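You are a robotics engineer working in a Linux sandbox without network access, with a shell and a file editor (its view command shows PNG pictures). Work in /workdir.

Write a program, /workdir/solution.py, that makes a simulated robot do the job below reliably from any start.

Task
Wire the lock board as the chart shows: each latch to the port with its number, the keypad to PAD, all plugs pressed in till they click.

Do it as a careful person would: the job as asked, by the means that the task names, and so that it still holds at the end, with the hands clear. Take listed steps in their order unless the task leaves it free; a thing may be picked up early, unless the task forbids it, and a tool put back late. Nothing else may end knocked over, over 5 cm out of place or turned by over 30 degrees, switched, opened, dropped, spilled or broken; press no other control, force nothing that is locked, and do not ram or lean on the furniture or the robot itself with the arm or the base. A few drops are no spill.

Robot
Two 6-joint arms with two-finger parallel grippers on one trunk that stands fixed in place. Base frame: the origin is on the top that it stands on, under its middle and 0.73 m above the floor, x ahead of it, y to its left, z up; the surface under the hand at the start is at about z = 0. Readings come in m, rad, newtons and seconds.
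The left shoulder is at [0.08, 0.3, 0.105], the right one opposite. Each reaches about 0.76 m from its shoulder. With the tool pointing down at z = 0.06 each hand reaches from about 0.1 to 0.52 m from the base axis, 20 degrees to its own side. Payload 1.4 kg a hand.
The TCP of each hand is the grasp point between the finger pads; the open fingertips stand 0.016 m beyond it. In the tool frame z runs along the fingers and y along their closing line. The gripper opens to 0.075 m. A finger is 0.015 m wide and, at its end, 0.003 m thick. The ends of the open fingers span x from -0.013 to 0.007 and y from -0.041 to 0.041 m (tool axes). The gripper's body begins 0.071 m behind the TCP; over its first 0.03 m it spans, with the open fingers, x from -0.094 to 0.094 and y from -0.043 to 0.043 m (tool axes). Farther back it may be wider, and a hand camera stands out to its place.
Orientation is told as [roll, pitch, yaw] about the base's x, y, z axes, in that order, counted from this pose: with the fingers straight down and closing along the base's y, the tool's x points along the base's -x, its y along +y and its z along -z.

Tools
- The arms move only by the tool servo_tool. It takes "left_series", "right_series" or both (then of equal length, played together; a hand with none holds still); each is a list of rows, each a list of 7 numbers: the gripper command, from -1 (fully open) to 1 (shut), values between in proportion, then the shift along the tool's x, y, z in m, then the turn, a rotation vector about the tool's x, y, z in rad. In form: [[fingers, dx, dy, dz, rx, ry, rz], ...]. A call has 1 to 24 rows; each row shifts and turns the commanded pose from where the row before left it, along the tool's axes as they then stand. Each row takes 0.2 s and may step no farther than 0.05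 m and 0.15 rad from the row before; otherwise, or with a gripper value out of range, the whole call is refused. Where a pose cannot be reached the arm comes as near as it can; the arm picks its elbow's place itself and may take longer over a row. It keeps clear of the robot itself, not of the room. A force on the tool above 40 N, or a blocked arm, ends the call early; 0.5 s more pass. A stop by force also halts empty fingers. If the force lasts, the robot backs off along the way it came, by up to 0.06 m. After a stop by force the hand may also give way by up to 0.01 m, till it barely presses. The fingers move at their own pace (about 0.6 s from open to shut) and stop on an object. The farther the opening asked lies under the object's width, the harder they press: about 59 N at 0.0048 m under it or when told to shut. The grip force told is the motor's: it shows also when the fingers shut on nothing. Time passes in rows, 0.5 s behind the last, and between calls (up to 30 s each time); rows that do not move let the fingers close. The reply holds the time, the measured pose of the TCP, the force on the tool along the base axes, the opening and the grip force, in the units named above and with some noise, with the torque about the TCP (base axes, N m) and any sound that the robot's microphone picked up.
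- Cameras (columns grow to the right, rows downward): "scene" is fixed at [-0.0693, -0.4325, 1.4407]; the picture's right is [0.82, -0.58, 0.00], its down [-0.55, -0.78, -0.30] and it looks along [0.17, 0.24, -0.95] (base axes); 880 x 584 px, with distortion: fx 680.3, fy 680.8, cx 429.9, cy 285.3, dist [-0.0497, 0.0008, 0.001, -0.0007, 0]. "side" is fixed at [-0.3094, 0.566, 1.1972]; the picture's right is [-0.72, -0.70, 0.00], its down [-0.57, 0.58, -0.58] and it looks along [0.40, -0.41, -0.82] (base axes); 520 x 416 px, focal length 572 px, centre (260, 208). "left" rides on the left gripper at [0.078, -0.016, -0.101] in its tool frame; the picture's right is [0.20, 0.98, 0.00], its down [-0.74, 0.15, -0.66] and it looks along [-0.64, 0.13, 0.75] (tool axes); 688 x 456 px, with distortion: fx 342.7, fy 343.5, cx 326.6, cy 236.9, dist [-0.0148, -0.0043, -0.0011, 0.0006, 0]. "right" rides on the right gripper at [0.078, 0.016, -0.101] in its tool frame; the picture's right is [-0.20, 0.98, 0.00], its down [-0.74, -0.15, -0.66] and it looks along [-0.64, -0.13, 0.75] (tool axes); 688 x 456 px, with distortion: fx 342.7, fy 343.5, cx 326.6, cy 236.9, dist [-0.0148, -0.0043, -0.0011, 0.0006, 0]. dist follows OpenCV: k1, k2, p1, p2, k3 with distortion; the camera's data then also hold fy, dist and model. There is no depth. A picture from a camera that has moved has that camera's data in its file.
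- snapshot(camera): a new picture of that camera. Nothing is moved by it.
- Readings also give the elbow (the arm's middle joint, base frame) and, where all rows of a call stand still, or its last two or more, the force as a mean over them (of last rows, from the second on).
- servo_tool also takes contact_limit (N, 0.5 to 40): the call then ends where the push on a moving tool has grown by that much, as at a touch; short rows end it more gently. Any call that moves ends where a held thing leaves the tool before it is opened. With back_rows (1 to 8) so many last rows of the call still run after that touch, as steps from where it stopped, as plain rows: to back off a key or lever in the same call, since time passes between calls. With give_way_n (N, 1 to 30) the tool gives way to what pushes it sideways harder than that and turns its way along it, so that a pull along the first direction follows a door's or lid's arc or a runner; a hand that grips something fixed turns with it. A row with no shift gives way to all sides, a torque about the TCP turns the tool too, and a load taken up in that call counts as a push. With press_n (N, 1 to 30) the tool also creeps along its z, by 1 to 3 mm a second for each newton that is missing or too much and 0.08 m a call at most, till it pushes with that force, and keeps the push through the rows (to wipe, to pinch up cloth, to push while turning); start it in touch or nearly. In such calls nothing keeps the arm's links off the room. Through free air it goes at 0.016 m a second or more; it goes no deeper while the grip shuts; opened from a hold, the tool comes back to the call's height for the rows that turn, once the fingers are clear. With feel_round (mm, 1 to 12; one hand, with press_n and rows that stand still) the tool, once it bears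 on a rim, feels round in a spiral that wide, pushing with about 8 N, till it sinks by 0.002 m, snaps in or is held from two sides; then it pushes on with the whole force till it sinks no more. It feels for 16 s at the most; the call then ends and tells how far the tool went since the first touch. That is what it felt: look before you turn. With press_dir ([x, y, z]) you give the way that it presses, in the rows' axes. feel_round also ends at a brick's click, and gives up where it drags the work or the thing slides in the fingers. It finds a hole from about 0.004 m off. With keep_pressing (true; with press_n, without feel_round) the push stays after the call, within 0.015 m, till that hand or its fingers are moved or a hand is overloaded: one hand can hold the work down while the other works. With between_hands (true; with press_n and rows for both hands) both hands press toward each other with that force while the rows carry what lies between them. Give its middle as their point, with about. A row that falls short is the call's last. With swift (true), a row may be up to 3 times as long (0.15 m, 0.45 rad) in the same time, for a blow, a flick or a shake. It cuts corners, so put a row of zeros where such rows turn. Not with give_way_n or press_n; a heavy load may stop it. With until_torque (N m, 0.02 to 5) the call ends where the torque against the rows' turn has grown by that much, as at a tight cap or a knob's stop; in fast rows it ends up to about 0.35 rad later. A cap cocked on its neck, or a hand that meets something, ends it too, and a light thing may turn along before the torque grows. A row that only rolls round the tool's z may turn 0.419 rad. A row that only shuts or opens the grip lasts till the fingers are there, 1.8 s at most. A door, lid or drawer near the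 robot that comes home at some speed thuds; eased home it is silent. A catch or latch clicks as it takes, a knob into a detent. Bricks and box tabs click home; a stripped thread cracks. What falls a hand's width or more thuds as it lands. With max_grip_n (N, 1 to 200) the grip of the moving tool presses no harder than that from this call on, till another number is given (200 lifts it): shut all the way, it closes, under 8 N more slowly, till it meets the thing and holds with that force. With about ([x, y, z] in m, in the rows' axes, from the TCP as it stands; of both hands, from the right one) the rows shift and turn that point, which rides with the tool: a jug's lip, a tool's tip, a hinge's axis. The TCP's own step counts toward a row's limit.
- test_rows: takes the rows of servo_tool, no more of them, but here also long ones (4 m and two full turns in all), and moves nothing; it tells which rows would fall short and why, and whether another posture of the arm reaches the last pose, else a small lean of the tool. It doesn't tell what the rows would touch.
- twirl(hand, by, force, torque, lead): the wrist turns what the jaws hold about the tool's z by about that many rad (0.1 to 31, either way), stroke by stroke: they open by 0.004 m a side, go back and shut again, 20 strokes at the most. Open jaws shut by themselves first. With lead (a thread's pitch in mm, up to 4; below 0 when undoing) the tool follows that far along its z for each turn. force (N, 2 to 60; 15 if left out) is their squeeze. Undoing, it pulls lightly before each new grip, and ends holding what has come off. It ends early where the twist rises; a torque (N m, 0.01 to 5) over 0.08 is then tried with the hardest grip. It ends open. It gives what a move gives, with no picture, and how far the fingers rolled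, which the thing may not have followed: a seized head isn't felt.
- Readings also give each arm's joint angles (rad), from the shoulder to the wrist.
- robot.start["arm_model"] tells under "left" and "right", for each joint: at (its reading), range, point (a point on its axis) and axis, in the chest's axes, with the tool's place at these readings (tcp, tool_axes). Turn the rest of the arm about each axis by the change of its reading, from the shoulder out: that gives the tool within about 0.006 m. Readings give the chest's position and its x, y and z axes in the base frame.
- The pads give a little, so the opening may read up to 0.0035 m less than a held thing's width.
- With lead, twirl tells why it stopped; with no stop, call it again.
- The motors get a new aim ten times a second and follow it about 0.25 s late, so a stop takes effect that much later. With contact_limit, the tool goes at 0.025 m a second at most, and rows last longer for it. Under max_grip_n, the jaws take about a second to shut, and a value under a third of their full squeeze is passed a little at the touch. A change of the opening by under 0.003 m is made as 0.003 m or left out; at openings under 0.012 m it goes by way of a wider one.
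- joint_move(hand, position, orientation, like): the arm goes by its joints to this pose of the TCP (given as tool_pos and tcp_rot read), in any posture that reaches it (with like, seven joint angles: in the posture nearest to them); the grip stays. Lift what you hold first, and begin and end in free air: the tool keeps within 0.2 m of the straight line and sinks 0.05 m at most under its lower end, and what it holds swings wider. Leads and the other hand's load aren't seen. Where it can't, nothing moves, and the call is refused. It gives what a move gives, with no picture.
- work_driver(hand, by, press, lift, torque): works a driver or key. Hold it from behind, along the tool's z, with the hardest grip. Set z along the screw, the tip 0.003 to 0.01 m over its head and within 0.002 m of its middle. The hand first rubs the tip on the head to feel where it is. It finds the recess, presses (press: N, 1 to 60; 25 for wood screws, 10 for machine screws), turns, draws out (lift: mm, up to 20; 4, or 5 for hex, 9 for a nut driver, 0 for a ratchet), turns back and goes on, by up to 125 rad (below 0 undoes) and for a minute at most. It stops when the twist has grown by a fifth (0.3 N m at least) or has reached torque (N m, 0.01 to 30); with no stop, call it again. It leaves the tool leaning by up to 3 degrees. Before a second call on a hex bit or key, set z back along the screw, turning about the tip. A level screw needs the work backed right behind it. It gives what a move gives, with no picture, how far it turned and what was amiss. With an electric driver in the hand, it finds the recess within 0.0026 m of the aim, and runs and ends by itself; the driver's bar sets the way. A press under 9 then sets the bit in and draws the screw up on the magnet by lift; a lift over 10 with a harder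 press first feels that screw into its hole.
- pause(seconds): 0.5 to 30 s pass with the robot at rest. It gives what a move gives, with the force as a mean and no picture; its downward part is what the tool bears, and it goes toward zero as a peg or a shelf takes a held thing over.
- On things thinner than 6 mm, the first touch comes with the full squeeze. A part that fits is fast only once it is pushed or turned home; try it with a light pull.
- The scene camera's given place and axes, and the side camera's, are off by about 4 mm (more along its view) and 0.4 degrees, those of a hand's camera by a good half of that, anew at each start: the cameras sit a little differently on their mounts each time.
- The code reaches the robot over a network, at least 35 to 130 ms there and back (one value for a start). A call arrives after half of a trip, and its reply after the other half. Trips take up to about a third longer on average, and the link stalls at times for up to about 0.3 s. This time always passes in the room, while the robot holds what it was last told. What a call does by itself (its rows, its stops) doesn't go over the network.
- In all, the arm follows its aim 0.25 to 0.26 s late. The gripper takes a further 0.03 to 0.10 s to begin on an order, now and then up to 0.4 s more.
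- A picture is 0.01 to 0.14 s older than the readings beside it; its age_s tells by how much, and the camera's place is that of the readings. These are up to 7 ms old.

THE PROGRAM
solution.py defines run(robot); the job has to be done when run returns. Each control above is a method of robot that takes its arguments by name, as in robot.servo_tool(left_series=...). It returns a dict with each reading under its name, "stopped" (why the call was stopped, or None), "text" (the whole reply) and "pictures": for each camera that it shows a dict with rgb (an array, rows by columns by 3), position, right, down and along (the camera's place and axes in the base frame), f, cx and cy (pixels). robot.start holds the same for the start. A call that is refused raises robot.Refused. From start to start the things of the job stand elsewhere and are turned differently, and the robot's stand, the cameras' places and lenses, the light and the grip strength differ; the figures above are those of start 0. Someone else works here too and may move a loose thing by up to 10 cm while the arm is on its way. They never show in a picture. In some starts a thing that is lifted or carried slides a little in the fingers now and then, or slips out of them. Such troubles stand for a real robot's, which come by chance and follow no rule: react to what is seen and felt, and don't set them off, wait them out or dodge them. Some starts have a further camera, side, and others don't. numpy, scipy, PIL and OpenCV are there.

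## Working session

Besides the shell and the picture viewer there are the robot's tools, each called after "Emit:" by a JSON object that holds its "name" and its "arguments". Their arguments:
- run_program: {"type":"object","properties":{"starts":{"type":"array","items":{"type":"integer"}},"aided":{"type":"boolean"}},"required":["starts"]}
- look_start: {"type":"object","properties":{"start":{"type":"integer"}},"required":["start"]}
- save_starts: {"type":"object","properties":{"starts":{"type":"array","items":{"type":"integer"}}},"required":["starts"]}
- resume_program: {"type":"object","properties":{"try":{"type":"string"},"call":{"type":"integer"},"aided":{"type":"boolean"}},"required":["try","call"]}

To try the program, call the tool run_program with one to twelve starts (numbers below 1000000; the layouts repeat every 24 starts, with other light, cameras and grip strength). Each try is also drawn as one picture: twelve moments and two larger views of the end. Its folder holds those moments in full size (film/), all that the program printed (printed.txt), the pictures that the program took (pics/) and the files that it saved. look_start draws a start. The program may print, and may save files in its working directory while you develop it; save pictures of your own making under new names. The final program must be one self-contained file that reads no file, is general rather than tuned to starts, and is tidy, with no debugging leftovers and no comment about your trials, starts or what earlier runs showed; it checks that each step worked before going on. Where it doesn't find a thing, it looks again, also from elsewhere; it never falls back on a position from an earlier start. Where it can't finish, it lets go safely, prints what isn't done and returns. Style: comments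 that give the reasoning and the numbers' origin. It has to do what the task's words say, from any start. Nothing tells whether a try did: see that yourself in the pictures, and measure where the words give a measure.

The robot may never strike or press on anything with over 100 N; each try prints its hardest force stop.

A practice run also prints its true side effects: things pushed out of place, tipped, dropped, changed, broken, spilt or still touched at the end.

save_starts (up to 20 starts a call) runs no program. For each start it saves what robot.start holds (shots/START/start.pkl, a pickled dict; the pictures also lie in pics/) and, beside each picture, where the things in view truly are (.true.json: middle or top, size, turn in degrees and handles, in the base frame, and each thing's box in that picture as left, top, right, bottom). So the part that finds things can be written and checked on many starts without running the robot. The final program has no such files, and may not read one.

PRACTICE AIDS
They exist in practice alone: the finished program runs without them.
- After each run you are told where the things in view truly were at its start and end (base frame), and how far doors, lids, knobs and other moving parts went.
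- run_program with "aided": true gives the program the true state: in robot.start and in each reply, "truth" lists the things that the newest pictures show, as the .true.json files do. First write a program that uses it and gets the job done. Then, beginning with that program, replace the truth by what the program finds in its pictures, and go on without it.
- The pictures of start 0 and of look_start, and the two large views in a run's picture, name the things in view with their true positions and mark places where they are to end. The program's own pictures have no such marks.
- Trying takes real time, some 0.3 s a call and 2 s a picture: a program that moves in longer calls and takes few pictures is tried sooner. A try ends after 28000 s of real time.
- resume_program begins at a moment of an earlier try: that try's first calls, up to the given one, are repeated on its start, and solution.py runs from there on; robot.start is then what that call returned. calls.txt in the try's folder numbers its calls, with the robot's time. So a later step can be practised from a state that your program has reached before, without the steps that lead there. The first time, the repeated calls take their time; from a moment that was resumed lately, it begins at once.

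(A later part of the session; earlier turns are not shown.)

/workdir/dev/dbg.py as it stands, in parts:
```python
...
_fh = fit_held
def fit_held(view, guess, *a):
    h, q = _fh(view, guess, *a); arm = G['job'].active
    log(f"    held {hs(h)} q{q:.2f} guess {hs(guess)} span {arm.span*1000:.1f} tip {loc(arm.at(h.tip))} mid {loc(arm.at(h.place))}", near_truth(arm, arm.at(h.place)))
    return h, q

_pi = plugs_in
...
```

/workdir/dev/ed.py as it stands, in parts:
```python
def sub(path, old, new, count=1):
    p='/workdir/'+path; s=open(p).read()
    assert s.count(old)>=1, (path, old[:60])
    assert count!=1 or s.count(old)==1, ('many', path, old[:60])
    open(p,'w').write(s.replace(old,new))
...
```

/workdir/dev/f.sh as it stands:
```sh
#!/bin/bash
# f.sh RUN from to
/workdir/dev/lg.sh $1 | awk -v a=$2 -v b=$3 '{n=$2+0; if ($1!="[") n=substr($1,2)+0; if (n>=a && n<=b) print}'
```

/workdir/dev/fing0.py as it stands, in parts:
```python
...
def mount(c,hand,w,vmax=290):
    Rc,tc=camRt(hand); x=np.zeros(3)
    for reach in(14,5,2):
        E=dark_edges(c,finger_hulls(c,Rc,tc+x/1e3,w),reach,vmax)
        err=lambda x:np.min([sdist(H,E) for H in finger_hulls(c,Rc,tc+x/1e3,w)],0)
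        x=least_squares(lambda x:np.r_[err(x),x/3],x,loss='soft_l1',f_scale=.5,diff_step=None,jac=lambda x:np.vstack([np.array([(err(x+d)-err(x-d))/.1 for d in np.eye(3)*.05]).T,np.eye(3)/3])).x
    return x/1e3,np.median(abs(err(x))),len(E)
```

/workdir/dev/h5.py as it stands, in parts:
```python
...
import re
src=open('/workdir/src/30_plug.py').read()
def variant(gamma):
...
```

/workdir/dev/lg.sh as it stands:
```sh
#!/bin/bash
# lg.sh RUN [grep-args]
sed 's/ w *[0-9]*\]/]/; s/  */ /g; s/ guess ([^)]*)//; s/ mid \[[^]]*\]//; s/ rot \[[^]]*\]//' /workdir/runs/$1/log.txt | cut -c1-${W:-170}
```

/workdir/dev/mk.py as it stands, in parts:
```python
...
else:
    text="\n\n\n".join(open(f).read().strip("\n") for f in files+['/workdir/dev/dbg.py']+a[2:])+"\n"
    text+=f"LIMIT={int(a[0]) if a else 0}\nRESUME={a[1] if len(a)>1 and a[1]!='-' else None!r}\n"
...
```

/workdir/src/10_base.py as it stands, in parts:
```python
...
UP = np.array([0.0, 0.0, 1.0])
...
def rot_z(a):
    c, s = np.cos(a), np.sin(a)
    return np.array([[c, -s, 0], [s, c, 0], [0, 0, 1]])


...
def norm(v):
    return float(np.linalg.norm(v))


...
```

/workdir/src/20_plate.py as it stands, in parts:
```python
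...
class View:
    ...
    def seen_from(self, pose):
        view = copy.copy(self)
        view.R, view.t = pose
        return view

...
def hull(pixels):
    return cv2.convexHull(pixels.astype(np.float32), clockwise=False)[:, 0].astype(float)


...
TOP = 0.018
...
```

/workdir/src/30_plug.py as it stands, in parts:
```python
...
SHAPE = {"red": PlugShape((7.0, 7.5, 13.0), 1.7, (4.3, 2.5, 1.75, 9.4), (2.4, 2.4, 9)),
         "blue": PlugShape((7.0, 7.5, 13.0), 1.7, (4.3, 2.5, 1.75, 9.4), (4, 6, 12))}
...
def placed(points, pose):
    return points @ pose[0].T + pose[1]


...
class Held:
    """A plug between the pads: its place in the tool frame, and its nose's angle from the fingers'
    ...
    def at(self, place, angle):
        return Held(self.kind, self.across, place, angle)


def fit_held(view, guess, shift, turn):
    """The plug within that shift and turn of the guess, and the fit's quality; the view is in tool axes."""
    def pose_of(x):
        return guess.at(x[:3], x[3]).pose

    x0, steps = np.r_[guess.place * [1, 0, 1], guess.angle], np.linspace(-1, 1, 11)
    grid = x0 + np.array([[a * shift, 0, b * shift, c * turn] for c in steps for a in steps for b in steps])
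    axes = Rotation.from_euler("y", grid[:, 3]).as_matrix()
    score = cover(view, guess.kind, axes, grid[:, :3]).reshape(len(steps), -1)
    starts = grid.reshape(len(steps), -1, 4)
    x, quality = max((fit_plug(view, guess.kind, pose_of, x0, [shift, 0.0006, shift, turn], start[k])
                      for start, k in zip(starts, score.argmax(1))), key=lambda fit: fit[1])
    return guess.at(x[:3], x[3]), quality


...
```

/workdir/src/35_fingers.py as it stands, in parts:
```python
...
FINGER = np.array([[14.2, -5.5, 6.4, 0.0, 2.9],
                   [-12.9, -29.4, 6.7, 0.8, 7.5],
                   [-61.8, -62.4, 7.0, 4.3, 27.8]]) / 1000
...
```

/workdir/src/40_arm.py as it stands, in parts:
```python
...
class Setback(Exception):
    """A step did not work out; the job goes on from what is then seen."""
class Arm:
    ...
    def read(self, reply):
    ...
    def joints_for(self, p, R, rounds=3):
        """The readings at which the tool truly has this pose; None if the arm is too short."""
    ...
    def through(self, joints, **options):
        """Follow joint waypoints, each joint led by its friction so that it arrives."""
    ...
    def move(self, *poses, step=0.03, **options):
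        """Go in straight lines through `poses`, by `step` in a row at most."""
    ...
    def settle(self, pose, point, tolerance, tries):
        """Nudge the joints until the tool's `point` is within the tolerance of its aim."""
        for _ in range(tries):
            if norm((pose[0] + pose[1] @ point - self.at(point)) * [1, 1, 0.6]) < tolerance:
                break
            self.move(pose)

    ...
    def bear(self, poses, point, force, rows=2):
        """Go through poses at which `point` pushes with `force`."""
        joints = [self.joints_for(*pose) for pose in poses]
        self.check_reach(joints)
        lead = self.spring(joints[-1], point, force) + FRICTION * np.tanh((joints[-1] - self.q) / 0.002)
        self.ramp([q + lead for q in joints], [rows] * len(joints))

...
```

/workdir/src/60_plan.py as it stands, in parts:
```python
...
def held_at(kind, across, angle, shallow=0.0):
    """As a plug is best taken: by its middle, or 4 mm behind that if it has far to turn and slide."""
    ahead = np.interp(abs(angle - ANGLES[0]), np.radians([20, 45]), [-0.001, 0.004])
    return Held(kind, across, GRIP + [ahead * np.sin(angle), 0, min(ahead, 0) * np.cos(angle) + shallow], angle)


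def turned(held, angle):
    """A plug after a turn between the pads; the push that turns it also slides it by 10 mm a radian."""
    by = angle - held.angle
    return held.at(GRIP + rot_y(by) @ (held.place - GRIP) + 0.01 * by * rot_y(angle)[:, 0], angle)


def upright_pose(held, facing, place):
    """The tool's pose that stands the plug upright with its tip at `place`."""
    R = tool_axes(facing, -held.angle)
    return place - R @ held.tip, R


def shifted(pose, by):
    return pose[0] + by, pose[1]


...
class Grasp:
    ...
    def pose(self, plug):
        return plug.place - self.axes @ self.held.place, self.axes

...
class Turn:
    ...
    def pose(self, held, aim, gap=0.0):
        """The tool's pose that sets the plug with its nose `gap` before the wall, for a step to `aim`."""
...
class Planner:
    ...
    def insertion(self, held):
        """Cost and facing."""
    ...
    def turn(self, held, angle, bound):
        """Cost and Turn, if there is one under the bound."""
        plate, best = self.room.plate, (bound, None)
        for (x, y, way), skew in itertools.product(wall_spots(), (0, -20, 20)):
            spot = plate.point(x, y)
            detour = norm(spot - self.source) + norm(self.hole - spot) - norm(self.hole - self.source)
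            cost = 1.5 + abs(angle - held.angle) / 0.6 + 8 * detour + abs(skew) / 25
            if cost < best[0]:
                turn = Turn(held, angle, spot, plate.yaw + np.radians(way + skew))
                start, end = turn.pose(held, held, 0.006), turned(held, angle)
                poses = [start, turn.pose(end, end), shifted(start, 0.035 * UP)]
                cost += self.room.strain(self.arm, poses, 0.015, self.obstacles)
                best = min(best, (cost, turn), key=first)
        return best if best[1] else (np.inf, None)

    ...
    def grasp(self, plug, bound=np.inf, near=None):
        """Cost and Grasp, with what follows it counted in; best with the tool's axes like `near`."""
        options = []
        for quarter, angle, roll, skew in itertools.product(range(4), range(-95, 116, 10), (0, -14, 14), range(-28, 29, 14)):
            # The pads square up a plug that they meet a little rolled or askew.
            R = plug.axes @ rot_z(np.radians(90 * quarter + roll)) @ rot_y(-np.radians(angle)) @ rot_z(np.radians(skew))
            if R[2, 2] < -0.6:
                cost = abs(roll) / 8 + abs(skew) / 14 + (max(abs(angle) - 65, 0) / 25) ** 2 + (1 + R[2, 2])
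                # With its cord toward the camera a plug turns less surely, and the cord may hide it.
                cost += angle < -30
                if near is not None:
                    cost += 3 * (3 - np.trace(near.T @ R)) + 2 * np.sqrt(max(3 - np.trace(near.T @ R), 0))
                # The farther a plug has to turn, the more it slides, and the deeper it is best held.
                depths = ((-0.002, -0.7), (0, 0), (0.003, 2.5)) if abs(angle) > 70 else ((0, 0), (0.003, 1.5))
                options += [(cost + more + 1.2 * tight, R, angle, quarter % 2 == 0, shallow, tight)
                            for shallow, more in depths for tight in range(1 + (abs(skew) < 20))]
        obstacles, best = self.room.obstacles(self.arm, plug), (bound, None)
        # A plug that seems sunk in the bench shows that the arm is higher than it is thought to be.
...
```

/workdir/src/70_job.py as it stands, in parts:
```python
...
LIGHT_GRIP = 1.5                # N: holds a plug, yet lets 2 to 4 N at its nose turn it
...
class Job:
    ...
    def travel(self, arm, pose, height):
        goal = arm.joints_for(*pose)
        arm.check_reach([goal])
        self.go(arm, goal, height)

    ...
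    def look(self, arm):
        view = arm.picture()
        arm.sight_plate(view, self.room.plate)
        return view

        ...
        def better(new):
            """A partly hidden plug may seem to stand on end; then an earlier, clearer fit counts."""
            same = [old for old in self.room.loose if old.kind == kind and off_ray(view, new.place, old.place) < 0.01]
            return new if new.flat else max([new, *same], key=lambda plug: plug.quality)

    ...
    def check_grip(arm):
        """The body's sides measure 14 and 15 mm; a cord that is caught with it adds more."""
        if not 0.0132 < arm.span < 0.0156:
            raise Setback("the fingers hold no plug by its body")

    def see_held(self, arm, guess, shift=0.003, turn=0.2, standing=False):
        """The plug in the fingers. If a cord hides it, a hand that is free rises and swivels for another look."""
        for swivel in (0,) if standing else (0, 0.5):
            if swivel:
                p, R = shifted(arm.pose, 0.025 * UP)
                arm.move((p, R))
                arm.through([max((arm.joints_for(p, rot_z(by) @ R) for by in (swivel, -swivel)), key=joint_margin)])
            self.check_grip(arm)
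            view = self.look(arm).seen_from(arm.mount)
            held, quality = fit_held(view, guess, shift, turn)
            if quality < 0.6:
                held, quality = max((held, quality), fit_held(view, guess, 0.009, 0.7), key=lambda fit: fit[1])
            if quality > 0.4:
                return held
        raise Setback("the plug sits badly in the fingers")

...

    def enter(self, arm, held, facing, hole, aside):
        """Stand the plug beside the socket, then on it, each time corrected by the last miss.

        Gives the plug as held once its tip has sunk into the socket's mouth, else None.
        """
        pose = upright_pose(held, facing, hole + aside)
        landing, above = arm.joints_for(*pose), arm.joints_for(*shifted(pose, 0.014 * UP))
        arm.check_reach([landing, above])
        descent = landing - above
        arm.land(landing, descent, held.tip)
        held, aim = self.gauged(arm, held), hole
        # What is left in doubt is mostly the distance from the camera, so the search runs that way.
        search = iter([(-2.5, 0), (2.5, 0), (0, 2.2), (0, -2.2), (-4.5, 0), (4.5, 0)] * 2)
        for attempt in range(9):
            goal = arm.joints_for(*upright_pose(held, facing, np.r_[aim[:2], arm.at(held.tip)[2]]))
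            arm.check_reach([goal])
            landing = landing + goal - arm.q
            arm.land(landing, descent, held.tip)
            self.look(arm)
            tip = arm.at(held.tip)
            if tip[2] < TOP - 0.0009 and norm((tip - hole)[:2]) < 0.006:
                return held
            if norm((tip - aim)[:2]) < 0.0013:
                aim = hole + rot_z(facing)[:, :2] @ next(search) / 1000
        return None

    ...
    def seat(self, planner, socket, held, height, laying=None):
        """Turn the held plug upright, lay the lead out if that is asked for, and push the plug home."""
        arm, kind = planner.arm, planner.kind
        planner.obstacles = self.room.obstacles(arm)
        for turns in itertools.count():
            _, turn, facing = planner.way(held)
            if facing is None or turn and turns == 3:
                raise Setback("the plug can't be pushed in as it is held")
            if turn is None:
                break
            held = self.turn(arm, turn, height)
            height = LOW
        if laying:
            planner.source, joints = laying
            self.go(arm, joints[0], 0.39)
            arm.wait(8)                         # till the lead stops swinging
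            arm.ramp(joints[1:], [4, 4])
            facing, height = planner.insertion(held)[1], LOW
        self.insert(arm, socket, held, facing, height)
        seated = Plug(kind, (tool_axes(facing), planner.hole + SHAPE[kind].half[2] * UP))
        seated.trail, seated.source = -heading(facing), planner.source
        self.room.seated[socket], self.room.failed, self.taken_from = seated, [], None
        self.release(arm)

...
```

```bash
cd /workdir/dev; W=170 ./f.sh 036_start24 690 825 | grep -v "settled\|track\|plugs\|grasp\|cp source" | cut -c1-150
```

```text
[ 693 953.5] v199 left [ 34.4 220. 65. ] f-102 t12 r2 marks 3 d[ 1.2 -0.2 -0.3] 
[ 693 953.5] held (x-5.7 y-0.2 z7.4 a-76) q0.90 span 15.0 tip [ 38.9 243.4 46.9] 
[ 693 953.5] TURN (x-5.7 y-0.2 z7.4 a-76) -> 25 at [ -0.5 202. 18. ] way [-0.3 -0.9 0. ] tilts [ 23.6 -30. ]
[ 696 960.9] v200 left [ 7.7 220.3 53.5] f70 t23 r0 marks 0 d[0. 0. 0.] 
[ 696 960.9] held (x-6.4 y-0.2 z8.4 a-77) q0.85 span 15.1 tip [ 0.5 201.2 30.3] 
[ 700 965.4] bear [-1.4 -3.8 0. ] aim [ -2.9 195.3 16. ] got [ -6.5 193.9 16.9] F [-1.3 6.4 -0.6]
[ 702 966.4] v201 left [ 2.2 213.4 56.3] f69 t23 r-1 marks 0 d[0. 0. 0.] 
[ 702 966.4] held (x-2.7 y-0.2 z16.3 a-64) q0.40 span 14.8 tip [ -2.2 203.9 23.6] 
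[ 702 966.4] held (x-3.5 y0.1 z11.1 a-40) q0.61 span 14.8 tip [ -0.1 208.6 23.7] 
[ 706 971.4] bear [-0.7 -1.8 0. ] aim [ -3.6 193.6 15.7] got [ -6.7 182.9 16.2] F [-1.3 0.8 -0.5]
[ 708 972.4] v202 left [ 0.5 201.1 61. ] f69 t-1 r0 marks 5 d[ 0.1 -2.9 0.4] 
[ 708 972.4] held (x-3.4 y-0.0 z10.8 a-19) q0.30 span 15.0 tip [ -3.3 191. 29.4] 
[ 708 972.4] held (x-5.2 y0.0 z9.1 a-61) q0.66 span 15.0 tip [ -8.3 177.9 41.7] 
[ 711 976.7] bear [-2.5 -6.8 0. ] aim [ -3.3 194.2 15.9] got [ -9.4 184.5 14.7] F [ 0.4 3.3 -1.8]
[ 713 977.7] v203 left [ -2.1 205.1 57.5] f69 t15 r-1 marks 0 d[0. 0. 0.] 
[ 713 977.7] held (x-1.9 y0.1 z12.1 a-23) q0.50 span 14.8 tip [ -3. 203.7 23.5] 
[ 713 977.7] held (x-0.5 y0.0 z7.1 a-15) q0.87 span 14.8 tip [ -1.9 206.6 28.6] 
[ 717 982.5] bear [-1.4 -3.9 0. ] aim [ -2.9 195.5 13.5] got [-11.2 178.5 13.7] F [-2.1 -0.7 -2. ]
[ 719 983.5] v204 left [ -5.5 193.6 57.4] f69 t-19 r-0 marks 8 d[-0.2 -2.1 0.6] 
[ 719 983.5] held (x-3.4 y0.1 z3.6 a-13) q0.33 span 14.8 tip [-11.5 178.7 36.4] 
[ 719 983.5] held (x-4.3 y-0.1 z-1.3 a17) q0.36 span 14.8 tip [ -7.3 189.5 38.1] 
[ 722 986.1] v205 left [ -6.8 192.6 83. ] f98 t-19 r-1 marks 11 d[-0.5 0.5 0.9] 
[ 722 986.1] held (x-1.4 y0.1 z4.6 a-25) q0.45 span 14.8 tip [ -4.7 174.7 63.1] 
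[ 722 986.1] held (x-0.5 y0.0 z4.9 a-30) q0.63 span 14.8 tip [ -4.7 174.1 64. ] 
[ 725 991.4] bear [-2.9 -7.9 0. ] aim [ -2.3 197. 14.1] got [ -8.4 185. 11.1] F [ 4.6 1.3 -0.7]
[ 727 992.4] v206 left [ -4.1 197.6 54.6] f68 t-6 r0 marks 4 d[-0.3 -1.3 -0.5] 
[ 727 992.4] held (x6.3 y-0.1 z3.3 a6) q0.63 span 14.8 tip [ -2. 203. 28.7] 
[ 730 996.8] !! servo_tool heard None stopped stopped in row 4 (left hand): the held thing left the tool; the commanded pose is now the measured one
[ 731 997.5] RECOVER <run_path>.Setback: the left arm was stopped: stopped in row 4 (left hand): the held thing left the tool; the commanded pose is n
[ 734 1001.0] === CONNECT red port 5 latch 5
[ 736 1003.9] v207 left [-69.2 184.3 159.5] f30 t30 r-0 marks 9 d[-1.7 -0.3 -1.7] 
[ 738 1008.5] v208 left [-57.6 253.1 157.8] f120 t-15 r0 marks 12 d[-0.8 -2. 1.5] 
[ 738 1008.5] trace [ -5.3 257.4 6.4] 0.54; last [-43.7 280.5 9.1] zmax 89
[ 738 1008.5] END r[ -5.3 257.4 6.4] hd-33 tl89 y0.0 q0.96
[ 738 1008.5] best of 1: 12.2 r[ -5.3 257.4 6.4] hd-33 tl89 y0.0 q0.96 left [-12.5 262.1 14. ] f147 t-24 r-0
[ 740 1012.3] v209 left [-29.3 275.1 65.3] f147 t-25 r-0 marks 6 d[ 0.5 -1.2 1.9] 
[ 742 1013.9] v210 left [-20.3 268.6 29.9] f148 t-25 r1 marks 3 d[0.8 1.3 0.1] 
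[ 748 1020.2] v211 left [-13.2 258.8 64.6] f147 t-25 r1 marks 7 d[ 0.3 -0.7 0.1] 
[ 748 1020.2] held (x-2.6 y-0.2 z12.4 a-65) q0.90 span 14.9 tip [ 11.6 242.5 54.4] 
[ 748 1020.2] TURN (x-2.6 y-0.2 z12.4 a-65) -> 25 at [-35.5 202. 18. ] way [ 0. -1. 0.] tilts [ 12.5 -30. ]
[ 750 1023.6] v212 left [-35.4 224.8 53.3] f90 t12 r-0 marks 0 d[0. 0. 0.] 
[ 750 1023.6] held (x-3.0 y-0.2 z12.8 a-65) q0.94 span 14.9 tip [-35.6 207.2 26.7] 
[ 754 1028.5] bear [ 0. -4. 0.] aim [-35.5 193.1 14.6] got [-31.7 199.4 17. ] F [-0.7 6.6 0.5]
[ 756 1029.4] v213 left [-32.3 221.3 58.9] f90 t14 r1 marks 0 d[0. 0. 0.] 
[ 756 1029.4] held (x-2.1 y-0.2 z13.2 a-60) q0.93 span 14.8 tip [-31.9 206.3 30.6] 
[ 760 1033.9] bear [ 0. -6.2 0. ] aim [-35.5 193.4 13.8] got [-34.8 191.8 16.1] F [-4. 9.1 -1.3]
[ 762 1034.9] v214 left [-35.4 212.8 58. ] f90 t11 r0 marks 0 d[0. 0. 0.] 
[ 762 1034.9] held (x1.0 y0.0 z14.8 a-37) q0.76 span 14.8 tip [-35.2 206.7 24. ] 
[ 764 1037.7] bear [ 0. -6. 0.] aim [-35.5 192.6 13.4] got [-34.6 183.1 13.5] F [ 6. -1.6 0.4]
[ 766 1038.6] v215 left [-35.6 200.5 62.8] f89 t-5 r0 marks 0 d[0. 0. 0.] 
[ 766 1038.6] held (x7.9 y-0.2 z13.0 a5) q0.85 span 14.8 tip [-35.4 207.1 27.2] 
[ 768 1041.7] bear [ 0. -3.4 0. ] aim [-35.5 191.5 10.2] got [-35.5 190.7 10.7] F [ 5.4 -1. 0. ]
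[ 770 1042.7] v216 left [-37.7 202. 62.2] f89 t-29 r-0 marks 4 d[-0.6 -1.3 0.8] 
[ 770 1042.7] held (x13.2 y-0.2 z10.0 a25) q0.81 span 14.8 tip [-38.2 206.8 25.1] 
[ 771 1043.9] INSERT port 5 (x13.2 y-0.2 z10.0 a25) facing 165
[ 773 1046.9] v217 left [ 3.9 -35.7 83.5] f165 t-25 r1 marks 5 d[-0.6 0.8 -1.6] 
[ 773 1046.9] held (x13.8 y-0.3 z9.2 a24) q0.57 span 14.8 tip [ -4. -33.4 47.4] 
[ 773 1046.9] held (x16.4 y-0.6 z5.1 a14) q0.45 span 14.8 tip [ -4.4 -33.6 50.3] 
[ 774 1050.2] land [ -2.6 -34.5 17.9] F [ 4.6 -4.4 7.6]
[ 775 1050.2] v218 left [ 6.5 -35.6 55.2] f165 t-24 r1 marks 3 d[0.4 1.2 1.3] TIP [ -2.3 -33.2 19.3]
[ 775 1050.2] held (x14.0 y0.5 z8.8 a32) q0.40 span 14.8 tip [ -5.5 -31.6 19.8] 
[ 775 1050.2] held (x15.7 y0.2 z4.7 a33) q0.39 span 14.8 tip [ -9.1 -31. 23. ] 
[ 775 1050.2] RECOVER <run_path>.Setback: the plug sits badly in the fingers
[ 781 1058.6] === CONNECT red port 5 latch 5
[ 783 1060.4] v219 left [-58.6 253.7 157.2] f120 t-15 r-0 marks 11 d[-0.3 -0.3 1.1] TIP [-66.1 265.8 123. ]
[ 785 1065.0] v220 left [-96.4 169.2 140.1] f30 t45 r-1 marks 11 d[-1.2 0.6 -2.6] TIP [-64.8 188. 135.3]
[ 785 1065.0] trace [-55.6 278.4 7.4] 0.72; last [71.4 50.5 13.4] zmax 120
[ 785 1065.0] END r[-55.6 278.4 7.4] hd-2 tl90 y0.0 q0.88
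[ 785 1065.0] best of 1: 12.7 r[-55.6 278.4 7.4] hd-2 tl90 y0.0 q0.88 left [-64.1 278.6 15.1] f178 t-25 r1
[ 788 1074.7] v221 left [-86. 277.7 66.9] f177 t-25 r0 marks 3 d[ 0.4 -1. 1.2] TIP [-94.3 277.8 30.8]
[ 790 1076.3] v222 left [-72.1 276.9 28.3] f179 t-25 r2 marks 3 d[ 0.2 -0.3 0.4] TIP [-80.1 278.2 -7.9]
[ 796 1083.0] v223 left [-63.9 276.4 63.3] f178 t-26 r2 marks 0 d[0. 0. 0.] TIP [-71.4 277.4 27. ]
[ 796 1083.0] held (x-5.7 y-0.1 z13.3 a-66 n) q0.86 span 14.0 tip [-30.9 275.7 54.5] 
[ 796 1083.0] TURN (x-5.7 y-0.1 z13.3 a-66 n) -> 25 at [-80.5 202. 18. ] way [ 0. -1. 0.] tilts [ 13.8 -30. ]
[ 798 1087.3] v224 left [-75.3 227.6 59.1] f90 t14 r1 marks 0 d[0. 0. 0.] TIP [-75.3 256.5 36. ]
[ 798 1087.3] held (x-6.2 y-0.1 z13.9 a-66 n) q0.77 span 14.0 tip [-74.6 207.4 30.8] 
[ 802 1091.8] bear [ 0. -4. 0.] aim [-80.5 192. 15.7] got [-71.1 189.9 16.8] F [ 0.1 6.6 -0.2]
[ 804 1092.8] v225 left [-72. 213.1 60.2] f90 t13 r2 marks 3 d[ 0.7 -0.9 -0.5] TIP [-71.3 241.9 37. ]
[ 804 1092.8] held (x-6.1 y-0.0 z13.9 a-66 n) q0.67 span 13.9 tip [-71.2 192.7 32.1] 
[ 808 1097.4] bear [ 0. -6.8 0. ] aim [-80.5 192. 15.7] got [-79. 190.8 17.3] F [-1.1 7.8 0.3]
[ 810 1098.3] v226 left [-79. 216.3 60.3] f89 t15 r0 marks 0 d[0. 0. 0.] TIP [-78.9 245.6 37.7]
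[ 810 1098.3] held (x-2.9 y0.1 z16.7 a-39 n) q0.93 span 13.9 tip [-78.9 208.6 23.3] 
[ 812 1101.1] bear [ 0. -6.2 0. ] aim [-80.5 191.4 14.9] got [-80.8 181. 15.9] F [ 5.2 -2. 0.9]
[ 814 1102.1] v227 left [-82.5 203. 68.8] f88 t-5 r-0 marks 3 d[-0.8 0.7 1.5] TIP [-82.3 223.3 37.8]
[ 814 1102.1] held (x7.3 y-0.2 z15.3 a-2 n) q0.64 span 13.9 tip [-82.7 206.4 31.2] 
[ 816 1105.1] bear [ 0. -4.4 0. ] aim [-80.5 195.4 10.8] got [-81.6 193.3 10.5] F [6.2 0.2 1.6]
[ 818 1106.1] v228 left [-82.5 201.6 65.5] f90 t-21 r0 marks 6 d[-0.5 -1.5 -0.6] TIP [-82.7 212.3 30.1]
[ 818 1106.1] held (x12.0 y-0.3 z12.4 a13 n) q0.79 span 13.9 tip [-82.7 205.4 27.8] 
[ 819 1107.3] TURN (x12.0 y-0.3 z12.4 a13 n) -> 35 at [-25. 70. 18.] way [ 0. -1. 0.] tilts [-40. -40.]
[ 821 1109.0] v229 left [-23.8 86.7 65.4] f90 t-40 r0 marks 4 d[ 0.4 1.2 -0.3] TIP [-23.9 85.3 28.4]
[ 821 1109.0] held (x12.1 y-0.4 z12.2 a13 n) q0.73 span 13.6 tip [-23.9 78.1 28.8] 
[ 823 1112.2] bear [ 0. -4. 0.] aim [-25. 57.3 9.1] got [-25.2 51.7 10.3] F [-5.6 4.9 -1.6]
[ 825 1113.1] v230 left [-28.4 61.9 59. ] f89 t-40 r-0 marks 5 d[-1.6 -2.4 -1.1] TIP [-29. 60.5 22. ]
[ 825 1113.1] held (x19.1 y-0.0 z4.8 a34 n) q0.66 span 14.0 tip [-28.5 71.3 21.2] 
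```

```bash
cd /workdir/runs; for r in 033* 034* 035* 036_start24; do echo "## $r"; grep -h "CONNECT\|LAY\| END \|best of 1:\|RECOVER" $r/log.txt | grep -A4 "LAY" | cut -c1-170 | sed 's/  */ /g'; done | head -70
```

```text
## 033_start1
[ 73 0.0 w 0] LAYOUT keypad PAD
[ 73 0.0 w 1] best of 1: 2.6 b[-165. -97. 31.] hd0 tl0 y0.0 q1.00 right [-165. -102.3 39.1] f-90 t-25 r0
[ 73 0.0 w 2] best of 1: inf
[ 73 0.0 w 3] best of 1: inf
[ 73 0.0 w 3] best of 1: inf
## 034_start16
[ 550 817.8 w1314] LAYOUT latch 3 port 3
[ 550 817.8 w1314] best of 1: 1.4 r[-18. 150. 31.] hd0 tl0 y0.0 q1.00 left [-20.6 152.6 39.9] f135 t-15 r0
[ 550 817.8 w1316] best of 1: 8.6 r[-200. 110. 9.] hd-168 tl90 y0.0 q1.00 left [-194.6 111.2 18.4] f-168 t15 r0
[ 550 817.8 w1317] best of 1: 8.9 r[-200. 170. 9.] hd174 tl90 y0.0 q1.00 left [-194.5 169.4 18.4] f174 t15 r0
[ 550 817.8 w1318] best of 1: 9.1 r[-180. 230. 9.] hd154 tl90 y0.0 q1.00 left [-175.1 227.6 18.4] f154 t15 r0
## 034_start3
[ 47 67.2 w 109] LAYOUT keypad PAD
[ 47 67.2 w 109] best of 1: 2.5 b[-165. -97. 31.] hd0 tl0 y0.0 q1.00 right [-165. -102.3 39.1] f-90 t-25 r0
[ 47 67.2 w 110] best of 1: 12.9 b[-260. -250. 9.] hd-122 tl90 y0.0 q1.00 left [-257.9 -246.6 19.9] f58 t5 r-0
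[ 47 67.2 w 111] best of 1: 11.5 b[-260. -190. 9.] hd-136 tl90 y0.0 q1.00 left [-257.7 -184.5 18.1] f-136 t15 r-14
[ 47 67.2 w 112] best of 1: 15.0 b[-200. -270. 9.] hd-101 tl90 y0.0 q1.00 left [-199.9 -262. 20.2] f-129 t16 r-24
--
[ 358 507.0 w 908] LAYOUT latch 6 port 6
[ 358 507.0 w 908] best of 1: 1.4 r[ -98. -150. 31.] hd0 tl0 y0.0 q1.00 left [ -99. -146.4 39.9] f105 t-15 r0
[ 358 507.0 w 909] best of 1: 8.6 r[-260. -230. 9.] hd-154 tl90 y0.0 q1.00 left [-253.9 -227. 17.4] f-154 t25 r0
[ 358 507.0 w 911] best of 1: 8.3 r[-260. -170. 9.] hd-173 tl90 y0.0 q1.00 left [-253.2 -169.2 17.4] f-173 t25 r0
[ 358 507.0 w 914] best of 1: 8.3 r[-260. -110. 9.] hd166 tl90 y0.0 q1.00 left [-254.7 -111.3 18.4] f166 t15 r0
## 035_start11
[ 52 79.4 w 107] LAYOUT keypad PAD
[ 52 79.4 w 108] best of 1: 2.6 b[-165. -97. 31.] hd0 tl0 y0.0 q1.00 left [-165. -91.7 39.1] f90 t-25 r0
[ 52 79.4 w 109] best of 1: 10.2 b[-260. -30. 9.] hd145 tl90 y0.0 q1.00 left [-258.2 -31.3 17.7] f145 t-5 r0
[ 52 79.4 w 110] best of 1: 9.6 b[-260. 30. 9.] hd127 tl90 y0.0 q1.00 left [-258.7 28.2 17.7] f127 t-5 r0
[ 52 79.4 w 111] best of 1: 9.3 b[-220. 70. 9.] hd108 tl90 y0.0 q1.00 left [-218.8 66.5 17.2] f108 t5 r0
--
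[ 467 655.9 w1169] LAYOUT latch 6 port 6
[ 467 655.9 w1169] best of 1: 1.4 r[ -98. -150. 31.] hd0 tl0 y0.0 q1.00 right [-101.2 -151.8 39.9] f-150 t-15 r0
[ 467 655.9 w1172] best of 1: 8.2 r[-240. -50. 9.] hd145 tl90 y0.0 q1.00 right [-235.9 -52.9 16.5] f145 t15 r0
[ 467 655.9 w1174] best of 1: 8.4 r[-200. -10. 9.] hd126 tl90 y0.0 q1.00 right [-196.8 -14.4 18.4] f126 t15 r0
[ 467 655.9 w1176] best of 1: 8.5 r[-180. -250. 9.] hd-129 tl90 y0.0 q1.00 right [-176.9 -246.2 16.5] f-129 t15 r0
--
[ 582 843.8 w1576] LAYOUT PAD keypad
[ 582 843.8 w1576] best of 1: 1.9 b[-82. 0. 31.] hd0 tl0 y0.0 q1.00 left [-82. 5.3 39.1] f90 t-25 r0
[ 582 843.8 w1579] best of 1: 9.3 b[-260. -50. 9.] hd-164 tl90 y0.0 q1.00 left [-255.2 -48.7 16.5] f-164 t15 r0
[ 582 843.8 w1582] best of 1: 9.7 b[-260. 10. 9.] hd177 tl90 y0.0 q1.00 left [-256.3 9.8 17.2] f177 t5 r0
[ 582 843.8 w1584] best of 1: 9.9 b[-240. 70. 9.] hd156 tl90 y0.0 q1.00 left [-236.6 68.5 17.2] f156 t5 r0
--
[ 724 1089.5 w1960] LAYOUT keypad PAD
[ 724 1089.5 w1961] best of 1: 5.3 b[-165. -97. 31.] hd0 tl0 y0.0 q1.00 left [-171.6 -95.3 38. ] f166 t-35 r0
[ 724 1089.5 w1962] best of 1: 9.7 b[-260. 10. 9.] hd132 tl90 y0.0 q1.00 left [-258.5 8.3 17.7] f132 t-5 r0
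[ 724 1089.5 w1963] best of 1: 8.8 b[-240. 70. 9.] hd114 tl90 y0.0 q1.00 left [-238.5 66.6 17.2] f114 t5 r0
[ 724 1089.5 w1964] best of 1: 9.8 b[-200. 10. 9.] hd108 tl90 y0.0 q1.00 left [-199.3 7.9 17.7] f108 t-5 r0
## 035_start5
[ 53 69.7 w 110] LAYOUT keypad PAD
[ 53 69.7 w 111] best of 1: 2.5 b[-165. -97. 31.] hd0 tl0 y0.0 q1.00 right [-165. -102.3 39.1] f-90 t-25 r0
[ 53 69.7 w 111] best of 1: inf
[ 53 69.7 w 112] best of 1: inf
[ 53 69.7 w 114] best of 1: 10.3 b[-200. 10. 9.] hd108 tl90 y0.0 q1.00 left [-199.3 7.9 17.7] f108 t-5 r0
--
[ 524 748.6 w1322] LAYOUT latch 6 port 6
[ 524 748.6 w1323] best of 1: 1.5 r[ -98. -150. 31.] hd0 tl0 y0.0 q1.00 left [ -99. -146.4 39.9] f105 t-15 r0
[ 524 748.6 w1325] best of 1: 9.6 r[-260. -230. 9.] hd-154 tl90 y0.0 q1.00 left [-255.5 -227.8 16.5] f-154 t15 r0
[ 524 748.6 w1328] best of 1: 9.2 r[-260. -170. 9.] hd-173 tl90 y0.0 q1.00 left [-255.1 -169.4 16.5] f-173 t15 r0
[ 524 748.6 w1330] best of 1: 9.1 r[-260. -110. 9.] hd166 tl90 y0.0 q1.00 left [-255.2 -111.2 16.5] f166 t15 r0
## 036_start24
```

```bash
cd /workdir/runs; for r in 035* 036_start24; do echo "## $r"; grep -h "CONNECT\|best of\|TURN\|INSERT" $r/log.txt | awk '/CONNECT/{if(s)print s; s=$0; sub(/.*CONNECT/,"",s); b=""} /best of/{b=$0; sub(/.*best of/,"",b)} /TURN/{t=$0; sub(/.*TURN/,"",t); sub(/ at .*/,"",t); s=s" |"b" T"t; b=""} /INSERT/{t=$0; sub(/.*INSERT [a-zA-Z]* ?[0-9]?/,"",t); s=s" I"t} END{print s}' | sed 's/  */ /g; s/ y-\?0.[0-9]//g; s/ q0.[0-9]*//' | cut -c1-230; done
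```

```text
## 035_start11
 blue keypad None | 2: 9.8 b[-311.8 -370.2 9. ] hd-144 tl91 right [-307.9 -367. 16.4] f-144 t16 r-2 T (x3.3 z10.0 a75) -> 15 I(x-5.3 z13.7 a11) facing 270
 blue PAD keypad I(x-1.0 z8.7 a34) facing 90
 blue keypad None
 blue keypad None | 2: 6.1 b[-152.3 -66.3 27.1] hd-88 tl91 y1.0 right [-152.4 -61.3 34.5] f-88 t16 r1 T (x3.5 z6.3 a98 n) -> 15
 blue keypad None | 2: 9.3 b[-121.3 -29. 10.7] hd88 tl93 y1.0 right [-121.4 -38.1 17.7] f-92 t-28 r1 T (x-3.7 z12.4 a-64 n) -> 5 I(x9.7 z11.2 a10 n) facing 180
 blue PAD keypad | 1: 10.0 b[-130.1 -77.8 11.5] hd-100 tl97 right [-129. -73.3 19.2] f-100 t12 r2 T (x3.1 z6.9 a81 n) -> 25 I(x-4.5 z11.7 a30 n) facing 180
 red latch 2 None | 6: 7.0 r[ 81.2 -280.6 7.4] hd78 tl90 right [ 80.2 -285.4 14.8] f78 t15 r0 T (x3.0 z9.8 a75) -> 25 I (x-8.8 z15.6 a13) facing 135
 red port 2 latch 2 | 1: 7.7 r[ 51.4 -244.9 12.3] hd-171 tl61 right [ 52.2 -245.3 21.2] f-169 t-14 r3 T (x2.4 z4.9 a75) -> 25 I (x-8.4 z9.7 a24) facing 165
 red latch 4 None | 4: 7.6 r[-117.4 -275.4 6.9] hd84 tl90 right [-118.3 -282.1 15.3] f84 t25 r1 T (x-0.1 z10.4 a65) -> 15 I (x-11.6 z12.6 a14) facing 105
 red port 4 latch 4 | 1: 9.0 r[-152.4 -244.4 7.9] hd173 tl90 right [-147.5 -245.1 15.4] f173 t15 r0 T (x3.4 z10.4 a74) -> 25 I (x-8.3 z17.1 a29) facing 150
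 red latch 6 None | 2: 7.3 r[-190. -264.2 7.9] hd92 tl90 right [-189.9 -269.2 15.4] f92 t15 r1 T (x0.7 z9.1 a76) -> 15 I (x-7.2 z14.1 a29) facing 120
 red port 6 latch 6 I (x-1.3 z11.2 a22 n) facing 270
 red port 6 latch 6 | 1: 8.0 r[-180.5 -5.5 10.5] hd-158 tl72 left [-178.4 -4.1 19.1] f-159 t-3 r-3 T (x3.5 z6.5 a74) -> 35 I (x-9.5 z17.9 a28) facing 90
 blue keypad PAD
 red port 6 latch 6 I (x-0.1 z2.5 a4 n) facing 240
 blue PAD None
 blue PAD None
 blue keypad None | 2: 9.1 b[-83.6 -17.3 28.2] hd137 tl89 y1.0 right [-78.6 -21.9 35.2] f-43 t-14 r0 T (x-5.4 z10.0 a-73 n) -> 15 I(x6.5 z7.4 a1 n) facing 180
 blue PAD keypad
 blue keypad None | 1: 8.9 b[-278.1 -45. 8.9] hd118 tl90 right [-275.8 -49.4 16.4] f118 t15 r1 T (x14.5 z9.4 a79) -> 15 I(x2.0 z22.5 a13) facing 270
## 035_start5
 blue keypad None | 2: 11.1 b[-281.6 -450. 8.2] hd-156 tl90 right [-275.3 -447.3 16.6] f-156 t25 r0 T (x2.1 z10.8 a65) -> 25 I(x-8.1 z13.5 a21) facing 270
 blue PAD keypad I(x0.4 z5.5 a26) facing 270
 blue PAD keypad | 1: 9.3 b[-150.4 140.6 9.7] hd118 tl91 y1.0 left [-146.9 134. 18.5] f-62 t-16 r-0 T (x-6.4 z10.6 a-86) -> 5 I(x6.8 z11.6 a-3) facing 270
 red latch 2 None | 6: 9.2 r[-179.8 -286.3 9. ] hd80 tl89 left [-180.6 -289.8 17.2] f80 t4 r1 T (x2.0 z9.2 a87) -> 25 I (x-5.2 z13.5 a27) facing 105
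 red latch 2 None | 5: 8.9 r[-192. -265.9 10. ] hd84 tl79 left [-191.8 -269.4 18.2] f83 t4 r-5 T (x1.8 z7.1 a78) -> 25 I (x-4.8 z11.8 a24) facing 195
 red port 2 latch 2 | 1: 10.7 r[ 16.1 -206.2 11.6] hd-136 tl73 y1.0 left [ 18.7 -205.6 20.1] f-164 t-1 r1 T (x4.7 z19.8 a76 n) -> 25 I (x-4.2 z24.8 a38 n) facing 120
 red latch 4 None | 4: 9.2 r[ 80.7 -319.5 6.7] hd99 tl90 right [ 81.9 -326.6 14.5] f99 t35 r-1 T (x0.3 z10.5 a54) -> 35 I (x-5.0 z13.8 a37) facing 195
 red port 4 latch 4 | 1: 9.9 r[ 33.2 -247.9 9.2] hd-133 tl89 y1.0 left [ 35. -244.8 17.5] f-119 t4 r1 T (x6.0 z21.7 a67 n) -> 25 I (x-5.4 z26.0 a17 n) facing 120
 red latch 6 None
 red latch 6 None | 3: 9.6 r[-101.3 -313.2 7. ] hd80 tl90 left [-101.6 -315.4 15.7] f80 t-5 r-1 T (x2.5 z9.4 a95) -> 25 I (x-9.3 z16.3 a23) facing 105
 red port 6 latch 6 | 1: 9.6 r[ -10.1 -275.2 7.6] hd-7 tl90 left [ -18.6 -274.2 15.2] f173 t-25 r0 T (x-5.0 z11.6 a-75) -> 5
 red port 6 latch 6 | 1: 10.5 r[ -41.7 -273.5 7.3] hd-9 tl90 left [ -49. -272.4 16.2] f171 t-15 r0 T (x-5.4 z11.5 a-76) -> 5
 red port 6 latch 6 | 1: 9.8 r[ -56.3 -267.2 7.6] hd-11 tl90 left [ -64.8 -265.6 15.2] f169 t-25 r0 T (x-1.2 z12.2 a-65) -> 5 | T (x2.5 z9.5 a-65) -> 5 I (x9.0 z8.5 a0) facing 75
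 red port 6 latch 6 I (x-3.3 z8.7 a16) facing 75
 red port 6 latch 6 | 1: 8.8 r[-146.4 -324. 11.5] hd-53 tl71 left [-151.7 -316.9 18. ] f127 t-36 r-1 T (x-1.3 z10.1 a-35 n) -> 5 I (x4.8 z9.6 a22 n) facing 105
 red latch 1 None | 7: 8.6 r[-92. 325.5 7.2] hd-54 tl89 left [-95.2 329.9 16.7] f-54 t14 r0 T (x1.9 z11.0 a77) -> 25 I (x-6.6 z16.3 a32) facing 270
 red port 1 latch 1 | 1: 10.7 r[ 42.8 237.5 6.7] hd151 tl90 y1.0 left [ 44.5 236.4 17.4] f151 t-5 r1 T (x6.4 z10.1 a98 n) -> 25 I (x-2.9 z19.0 a30 n) facing 240
 red latch 3 None | 5: 8.0 r[-212.7 264.1 7.8] hd-72 tl90 left [-214.3 268.8 15.3] f-72 t15 r-0 T (x0.8 z10.8 a78) -> 25 I (x-7.1 z14.3 a17) facing 270
 red port 3 latch 3 | 1: 10.2 r[-188.5 231.1 9.3] hd-177 tl87 left [-185.2 234.3 19.2] f-178 t2 r-17 T (x3.8 z10.5 a86) -> 25 I (x-5.3 z17.7 a26) facing 240
 red latch 5 None | 3: 18.3 r[ 89.6 301.5 7.4] hd-116 tl90 left [ 87.5 304.8 17.6] f-102 t-1 r-15 T (x3.4 z10.0 a91 n) -> 25 I (x-3.7 z15.7 a27 n) facing 225
 red port 5 latch 5 | 1: 9.7 r[ 69. 257.3 8.3] hd18 tl90 y1.0 left [ 60.9 254.6 16. ] f-162 t-25 r0 T (x-0.9 z12.1 a-65 n) -> 5 | T (x-0.1 z11.4 a-62 n) -> 5 I (x10.3 z2.4 a8 n) facing 240
## 036_start24
 blue keypad PAD | 1: 10.1 b[-241.5 -281.8 7. ] hd-112 tl90 q1.00 right [-238.9 -275.5 15.4] f-112 t25 r0 T (x3.0 z9.7 a75) -> 15 I(x-7.1 z13.4 a9) facing 270
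 blue PAD keypad I(x-4.8 z18.4 a40 n) facing 180
 red latch 2 port 2 | 6: 8.5 r[ 20.2 -308.7 6.8] hd97 tl90 right [ 20.6 -312.4 15.1] f97 t5 r-0 T (x2.9 z7.7 a86) -> 25 I (x-8.8 z13.7 a16) facing 150
 red port 2 latch 2 | 1: 11.1 r[ 44.3 -281.2 7.2] hd-149 tl91 right [ 46.3 -280. 15.9] f-149 t-4 r-0 T (x3.2 z8.6 a93) -> 25 I (x-9.9 z17.0 a27) facing 180
 red latch 4 port 4 | 4: 7.4 r[ -63.7 -292.5 8.9] hd88 tl90 right [ -64. -297.4 16.4] f88 t15 r1 T (x2.6 z9.4 a74) -> 15 I (x-7.8 z14.5 a21) facing 135
 red port 4 latch 4 | 1: 9.8 r[ -96.9 -251.5 6.3] hd-179 tl90 right [ -93.2 -251.6 14.5] f-179 t5 r1 T (x3.0 z8.2 a85) -> 25 I (x-10.1 z14.3 a24) facing 165
 red latch 6 port 6 | 2: 8.0 r[-132.6 -279.2 6.9] hd116 tl90 right [-130.2 -284.1 16.3] f116 t15 r-0 T (x3.8 z9.8 a76) -> 25 I (x-3.8 z15.1 a28) facing 150
 red port 6 latch 6 | 1: 11.7 r[ -80.6 -236. 7.3] hd-125 tl90 right [ -79.6 -234.4 18. ] f-125 t-5 r-0 T (x3.4 z9.4 a78 n) -> 15
 red port 6 latch 6 | 1: 12.0 r[ -74.8 -237.6 10.2] hd153 tl91 right [ -72.3 -241.8 20. ] f153 t6 r15 T (x3.3 z8.6 a75 n) -> 25
 red port 6 latch 6 | 1: 9.5 r[ -49.5 -224.2 11.1] hd143 tl82 right [ -47.8 -228.9 20.7] f145 t7 r17 T (x2.7 z5.8 a77 n) -> 15 I (x-9.5 z14.8 a35 n) facing 165
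 red latch 1 port 1 | 7: 8.9 r[-79.7 308.7 2.4] hd-108 tl90 left [-77.4 313.7 11.8] f-108 t15 r4 T (x1.4 z10.3 a73) -> 25 I (x-7.7 z14.7 a22) facing 195
 red port 1 latch 1 | 1: 10.0 r[ 26.3 288.9 7.5] hd146 tl90 left [ 29.4 286.8 15.7] f146 t5 r0 T (x6.0 z9.1 a85) -> 25 I (x-1.3 z16.2 a29) facing 180
 red latch 3 port 3 | 5: 8.3 r[-230.3 229.4 6.5] hd-103 tl89 left [-228.7 236.3 14.4] f-103 t34 r-0 T (x-1.4 z10.8 a52) -> 25 I (x-7.3 z14.1 a28) facing 90
 red port 3 latch 3 | 1: 9.5 r[-121.3 227.6 9.9] hd132 tl90 y1.0 left [-119.4 224.6 18.2] f118 t4 r-2 T (x3.7 z7.1 a77 n) -> 25 I (x-5.2 z14.2 a29 n) facing 180
 red latch 5 port 5 | 3: 10.0 r[ 95.4 304.5 8.7] hd-117 tl90 y1.0 left [ 96.4 306.5 17.4] f-117 t-5 r0 T (x2.7 z9.3 a94) -> 25 I (x-8.9 z18.9 a25) facing 195
 red port 5 latch 5 | 1: 9.2 r[ 34.5 224. 11.7] hd-102 tl114 left [ 35.7 231.5 16.5] f-101 t39 r-2 T (x-5.7 z7.4 a-76) -> 25
 red port 5 latch 5 | 1: 12.2 r[ -5.3 257.4 6.4] hd-33 tl89 left [-12.5 262.1 14. ] f147 t-24 r-0 T (x-2.6 z12.4 a-65) -> 25 I (x13.2 z10.0 a25) facing 165
 red port 5 latch 5 | 1: 12.7 r[-55.6 278.4 7.4] hd-2 tl90 left [-64.1 278.6 15.1] f178 t-25 r1 T (x-5.7 z13.3 a-66 n) -> 25 | T (x12.0 z12.4 a13 n) -> 35 I (x19.1 z4.8 a34 n) facing 90
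```

```bash
cd /workdir/dev; cat ed.py; cat > e.py <<'E'
from ed import *
s=open('/workdir/src/70_job.py').read()
i=s.index('    def see_held(self'); j=s.index('    def enter(self')
s=s[:i]+'''    def glance(self, arm, guess, shift=0.003, turn=0.2):
        """Quality and pose of the plug in the fingers. A cord that crosses it may suggest a wrong pose,
        so one far from the guess has to fit clearly better."""
        self.check_grip(arm)
        view = self.look(arm).seen_from(arm.mount)
        near = fit_held(view, guess, shift, turn)
        wide = fit_held(view, guess, 0.009, 0.7) if near[0] < 0.6 else near
        return wide if wide[0] > near[0] + 0.1 else near

    def see_held(self, arm, guess, *doubt):
        """The plug in the fingers. If a cord hides it, the hand rises and swivels for another look."""
        quality, held = self.glance(arm, guess, *doubt)
        if quality < 0.55:
            p, R = shifted(arm.pose, 0.025 * UP)
            arm.move((p, R))
            arm.through([max((arm.joints_for(p, rot_z(by) @ R) for by in (0.5, -0.5)), key=joint_margin)])
            quality, held = max(self.glance(arm, guess, *doubt), (quality, held), key=first)
        if quality < 0.4:
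            raise Setback("the plug sits badly in the fingers")
        return held

    def turn(self, planner, turn, height):
        """Turn the plug in the fingers against a wall, step by step; gives it as then held."""
        arm = planner.arm
        self.travel(arm, shifted(turn.pose(turn.held, turn.held, 0.004), 0.022 * UP), height)
        held, force = self.see_held(arm, turn.held), 4.0
        for steps in itertools.count():
            left = turn.sense * (held.angle - turn.angle)
            now, then = (planner.insertion(plug)[0] for plug in (held, turned(held, turn.angle)))
            if left < np.radians(6) or now < then + turn_risk(held):
                break
            if steps == 7 or force > 10:
                self.room.failed.append(arm.pose)
                break
            aim = turned(held, held.angle - turn.sense * left / np.ceil(left / np.radians(25)))
            start, (p, R) = turn.pose(held, aim, 0.004), turn.pose(aim, aim)
            arm.move(shifted(start, 0.016 * UP), start, step=0.012, max_grip_n=LIGHT_GRIP)
            arm.settle(start, held.tip, 0.002, 2)
            arm.bear([turn.pose(held, aim), (p, R)], held.tip, force * turn.way)
            # By how much the hand has fallen short tells what force was lacking, at the arm's 0.3 N/mm.
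            force += 300 * (p + R @ held.tip - arm.at(held.tip)) @ turn.way
            # The wall hides the plug's front, so the look is taken over it.
            clear = shifted(arm.pose, -0.003 * turn.way)
            arm.move(clear, shifted(clear, 0.018 * UP))
            held = self.see_held(arm, turned(held, (held.angle + 2 * aim.angle) / 3), 0.004, 0.35)
        arm.move(shifted(arm.pose, 0.012 * UP), max_grip_n=200)
        return held

    def gauged(self, arm, held):
        """The plug that stands on the board's level, seen anew if it shows well.

        A picture tells the line of sight to it well but its distance only to 1.5 mm. Weighed
        against the arm's 0.7 mm in height, a tip that seems 1 mm too high is 1 mm farther off.
        """
        _, held = max(self.glance(arm, held), (0.45, held), key=first)
        sight, down = (held.place - arm.mount[1]) / norm(held.place - arm.mount[1]), -arm.pose[1][2]
        high = np.clip(arm.at(held.tip)[2] - TOP, -0.006, 0.006)
        return held.at(held.place + high * (sight + (1 - sight @ down) * down), held.angle)

'''+s[j:]
s=s.replace("held = self.turn(arm, turn, height)","held = self.turn(planner, turn, height)")
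open('/workdir/src/70_job.py','w').write(s)
sub('src/30_plug.py','''    """The plug within that shift and turn of the guess, and the fit's quality; the view is in tool axes."""''','''    """The fit's quality and the plug, within that shift and turn of the guess; the view is in tool axes."""''')
sub('src/30_plug.py','''    return guess.at(x[:3], x[3]), quality''','''    return quality, guess.at(x[:3], x[3])''')
sub('src/60_plan.py','''def upright_pose(held''','''def turn_risk(held):
    """A cost for turning a plug on. The less of it the pads cover, the sooner it is pushed out; 150 mm2 hold well."""
    pad = np.array([[x, z] for z, *xs, _, _ in FINGER[:2] for x in xs])
    body = placed(SHAPE[held.kind].body, held.pose)[:, ::2]
    area, _ = cv2.intersectConvexConvex(*(np.float32(hull(1000 * side)) for side in (pad, body)))
    return (150 / (area + 1)) ** 3


def upright_pose(held''')
sub('src/60_plan.py','''        plate, best = self.room.plate, (bound, None)
        for (x, y, way)''','''        plate, best = self.room.plate, (bound, None)
        anywhere = 1 + turn_risk(held) + abs(angle - held.angle) / 0.6
        for (x, y, way)''')
sub('src/60_plan.py','''cost = 1.5 + abs(angle - held.angle) / 0.6 + 8 * detour + abs(skew) / 25''','''cost = anywhere + 8 * detour + abs(skew) / 25''')
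sub('src/60_plan.py','''cost += angle < -30''','''cost += 2.5 * (angle < -30)''')
sub('dev/dbg.py','''    h, q = _fh(view, guess, *a); arm''','''    q, h = _fh(view, guess, *a); arm''')
sub('dev/dbg.py','''    return h, q
''','''    return q, h
''')
E
python3 e.py; cat > t1.py <<'E'
from env import *
for a in (-85,-65,-35,25,55,75,85,95,115):
    print(a,[round(turn_risk(held_at('red',True,Rd(a),sh)),2) for sh in (-0.002,0,0.003)])
for x,z,a in ((-5,15,42),(-7,16,38),(-4,14,42),(-9,18,35),(8,13,5),(-3,14,39)):
    print(x,z,a,turn_risk(Held('blue',False,(x/1000,0,z/1000),Rd(a))))
E
python3 t1.py; python3 lint.py; grep -n "turn" dbg.py | head
```

```text
def sub(path, old, new, count=1):
    p='/workdir/'+path; s=open(p).read()
    assert s.count(old)>=1, (path, old[:60])
    assert count!=1 or s.count(old)==1, ('many', path, old[:60])
    open(p,'w').write(s.replace(old,new))
def between(path, start, end, new):
    p='/workdir/'+path; s=open(p).read()
    i=s.index(start); j=s.index(end,i) if end else len(s)
    open(p,'w').write(s[:i]+new+s[j:])
-85 [0.3, 0.56, 1.81]
-65 [0.3, 0.45, 1.16]
-35 [0.26, 0.38, 0.73]
25 [0.16, 0.23, 0.45]
55 [0.25, 0.38, 0.93]
75 [0.35, 0.58, 1.49]
85 [0.4, 0.69, 1.92]
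95 [0.47, 0.82, 2.56]
115 [0.59, 1.13, 3.76]
-5 15 42 2.390161048127353
-7 16 38 6.454397750057798
-4 14 42 1.2272917661533036
-9 18 35 55.22143058886827
8 13 5 4.633855445922056
-3 14 39 0.9847423292647839
20:            return r
21:        return call
23:def loc(p): return G['job'].room.plate.local(p) + [0, 0, 18]
24:def hs(h): return f"(x{h.place[0]*1000:.1f} y{h.place[1]*1000:.1f} z{h.place[2]*1000:.1f} a{D(h.angle):.0f}{'' if h.across else ' n'})"
25:def ps(p): return f"{p.kind[0]}{loc(p.place)} hd{D(np.arctan2(p.nose[1], p.nose[0])):.0f} tl{D(np.arccos(-p.nose[2])):.0f} y{abs(p.axes[2,1]):.1f} q{p.quality:.2f}"
26:def pos(pose): return f"{loc(pose[0])} f{D(facing_of(pose[1])):.0f} t{D(np.arcsin(pose[1][:, 2] @ heading(facing_of(pose[1])))):.0f} r{D(np.arcsin(pose[1][2, 1])):.0f}"
33:    return " ".join(out)
42:        return r
55:    return n
62:    return q, h
```

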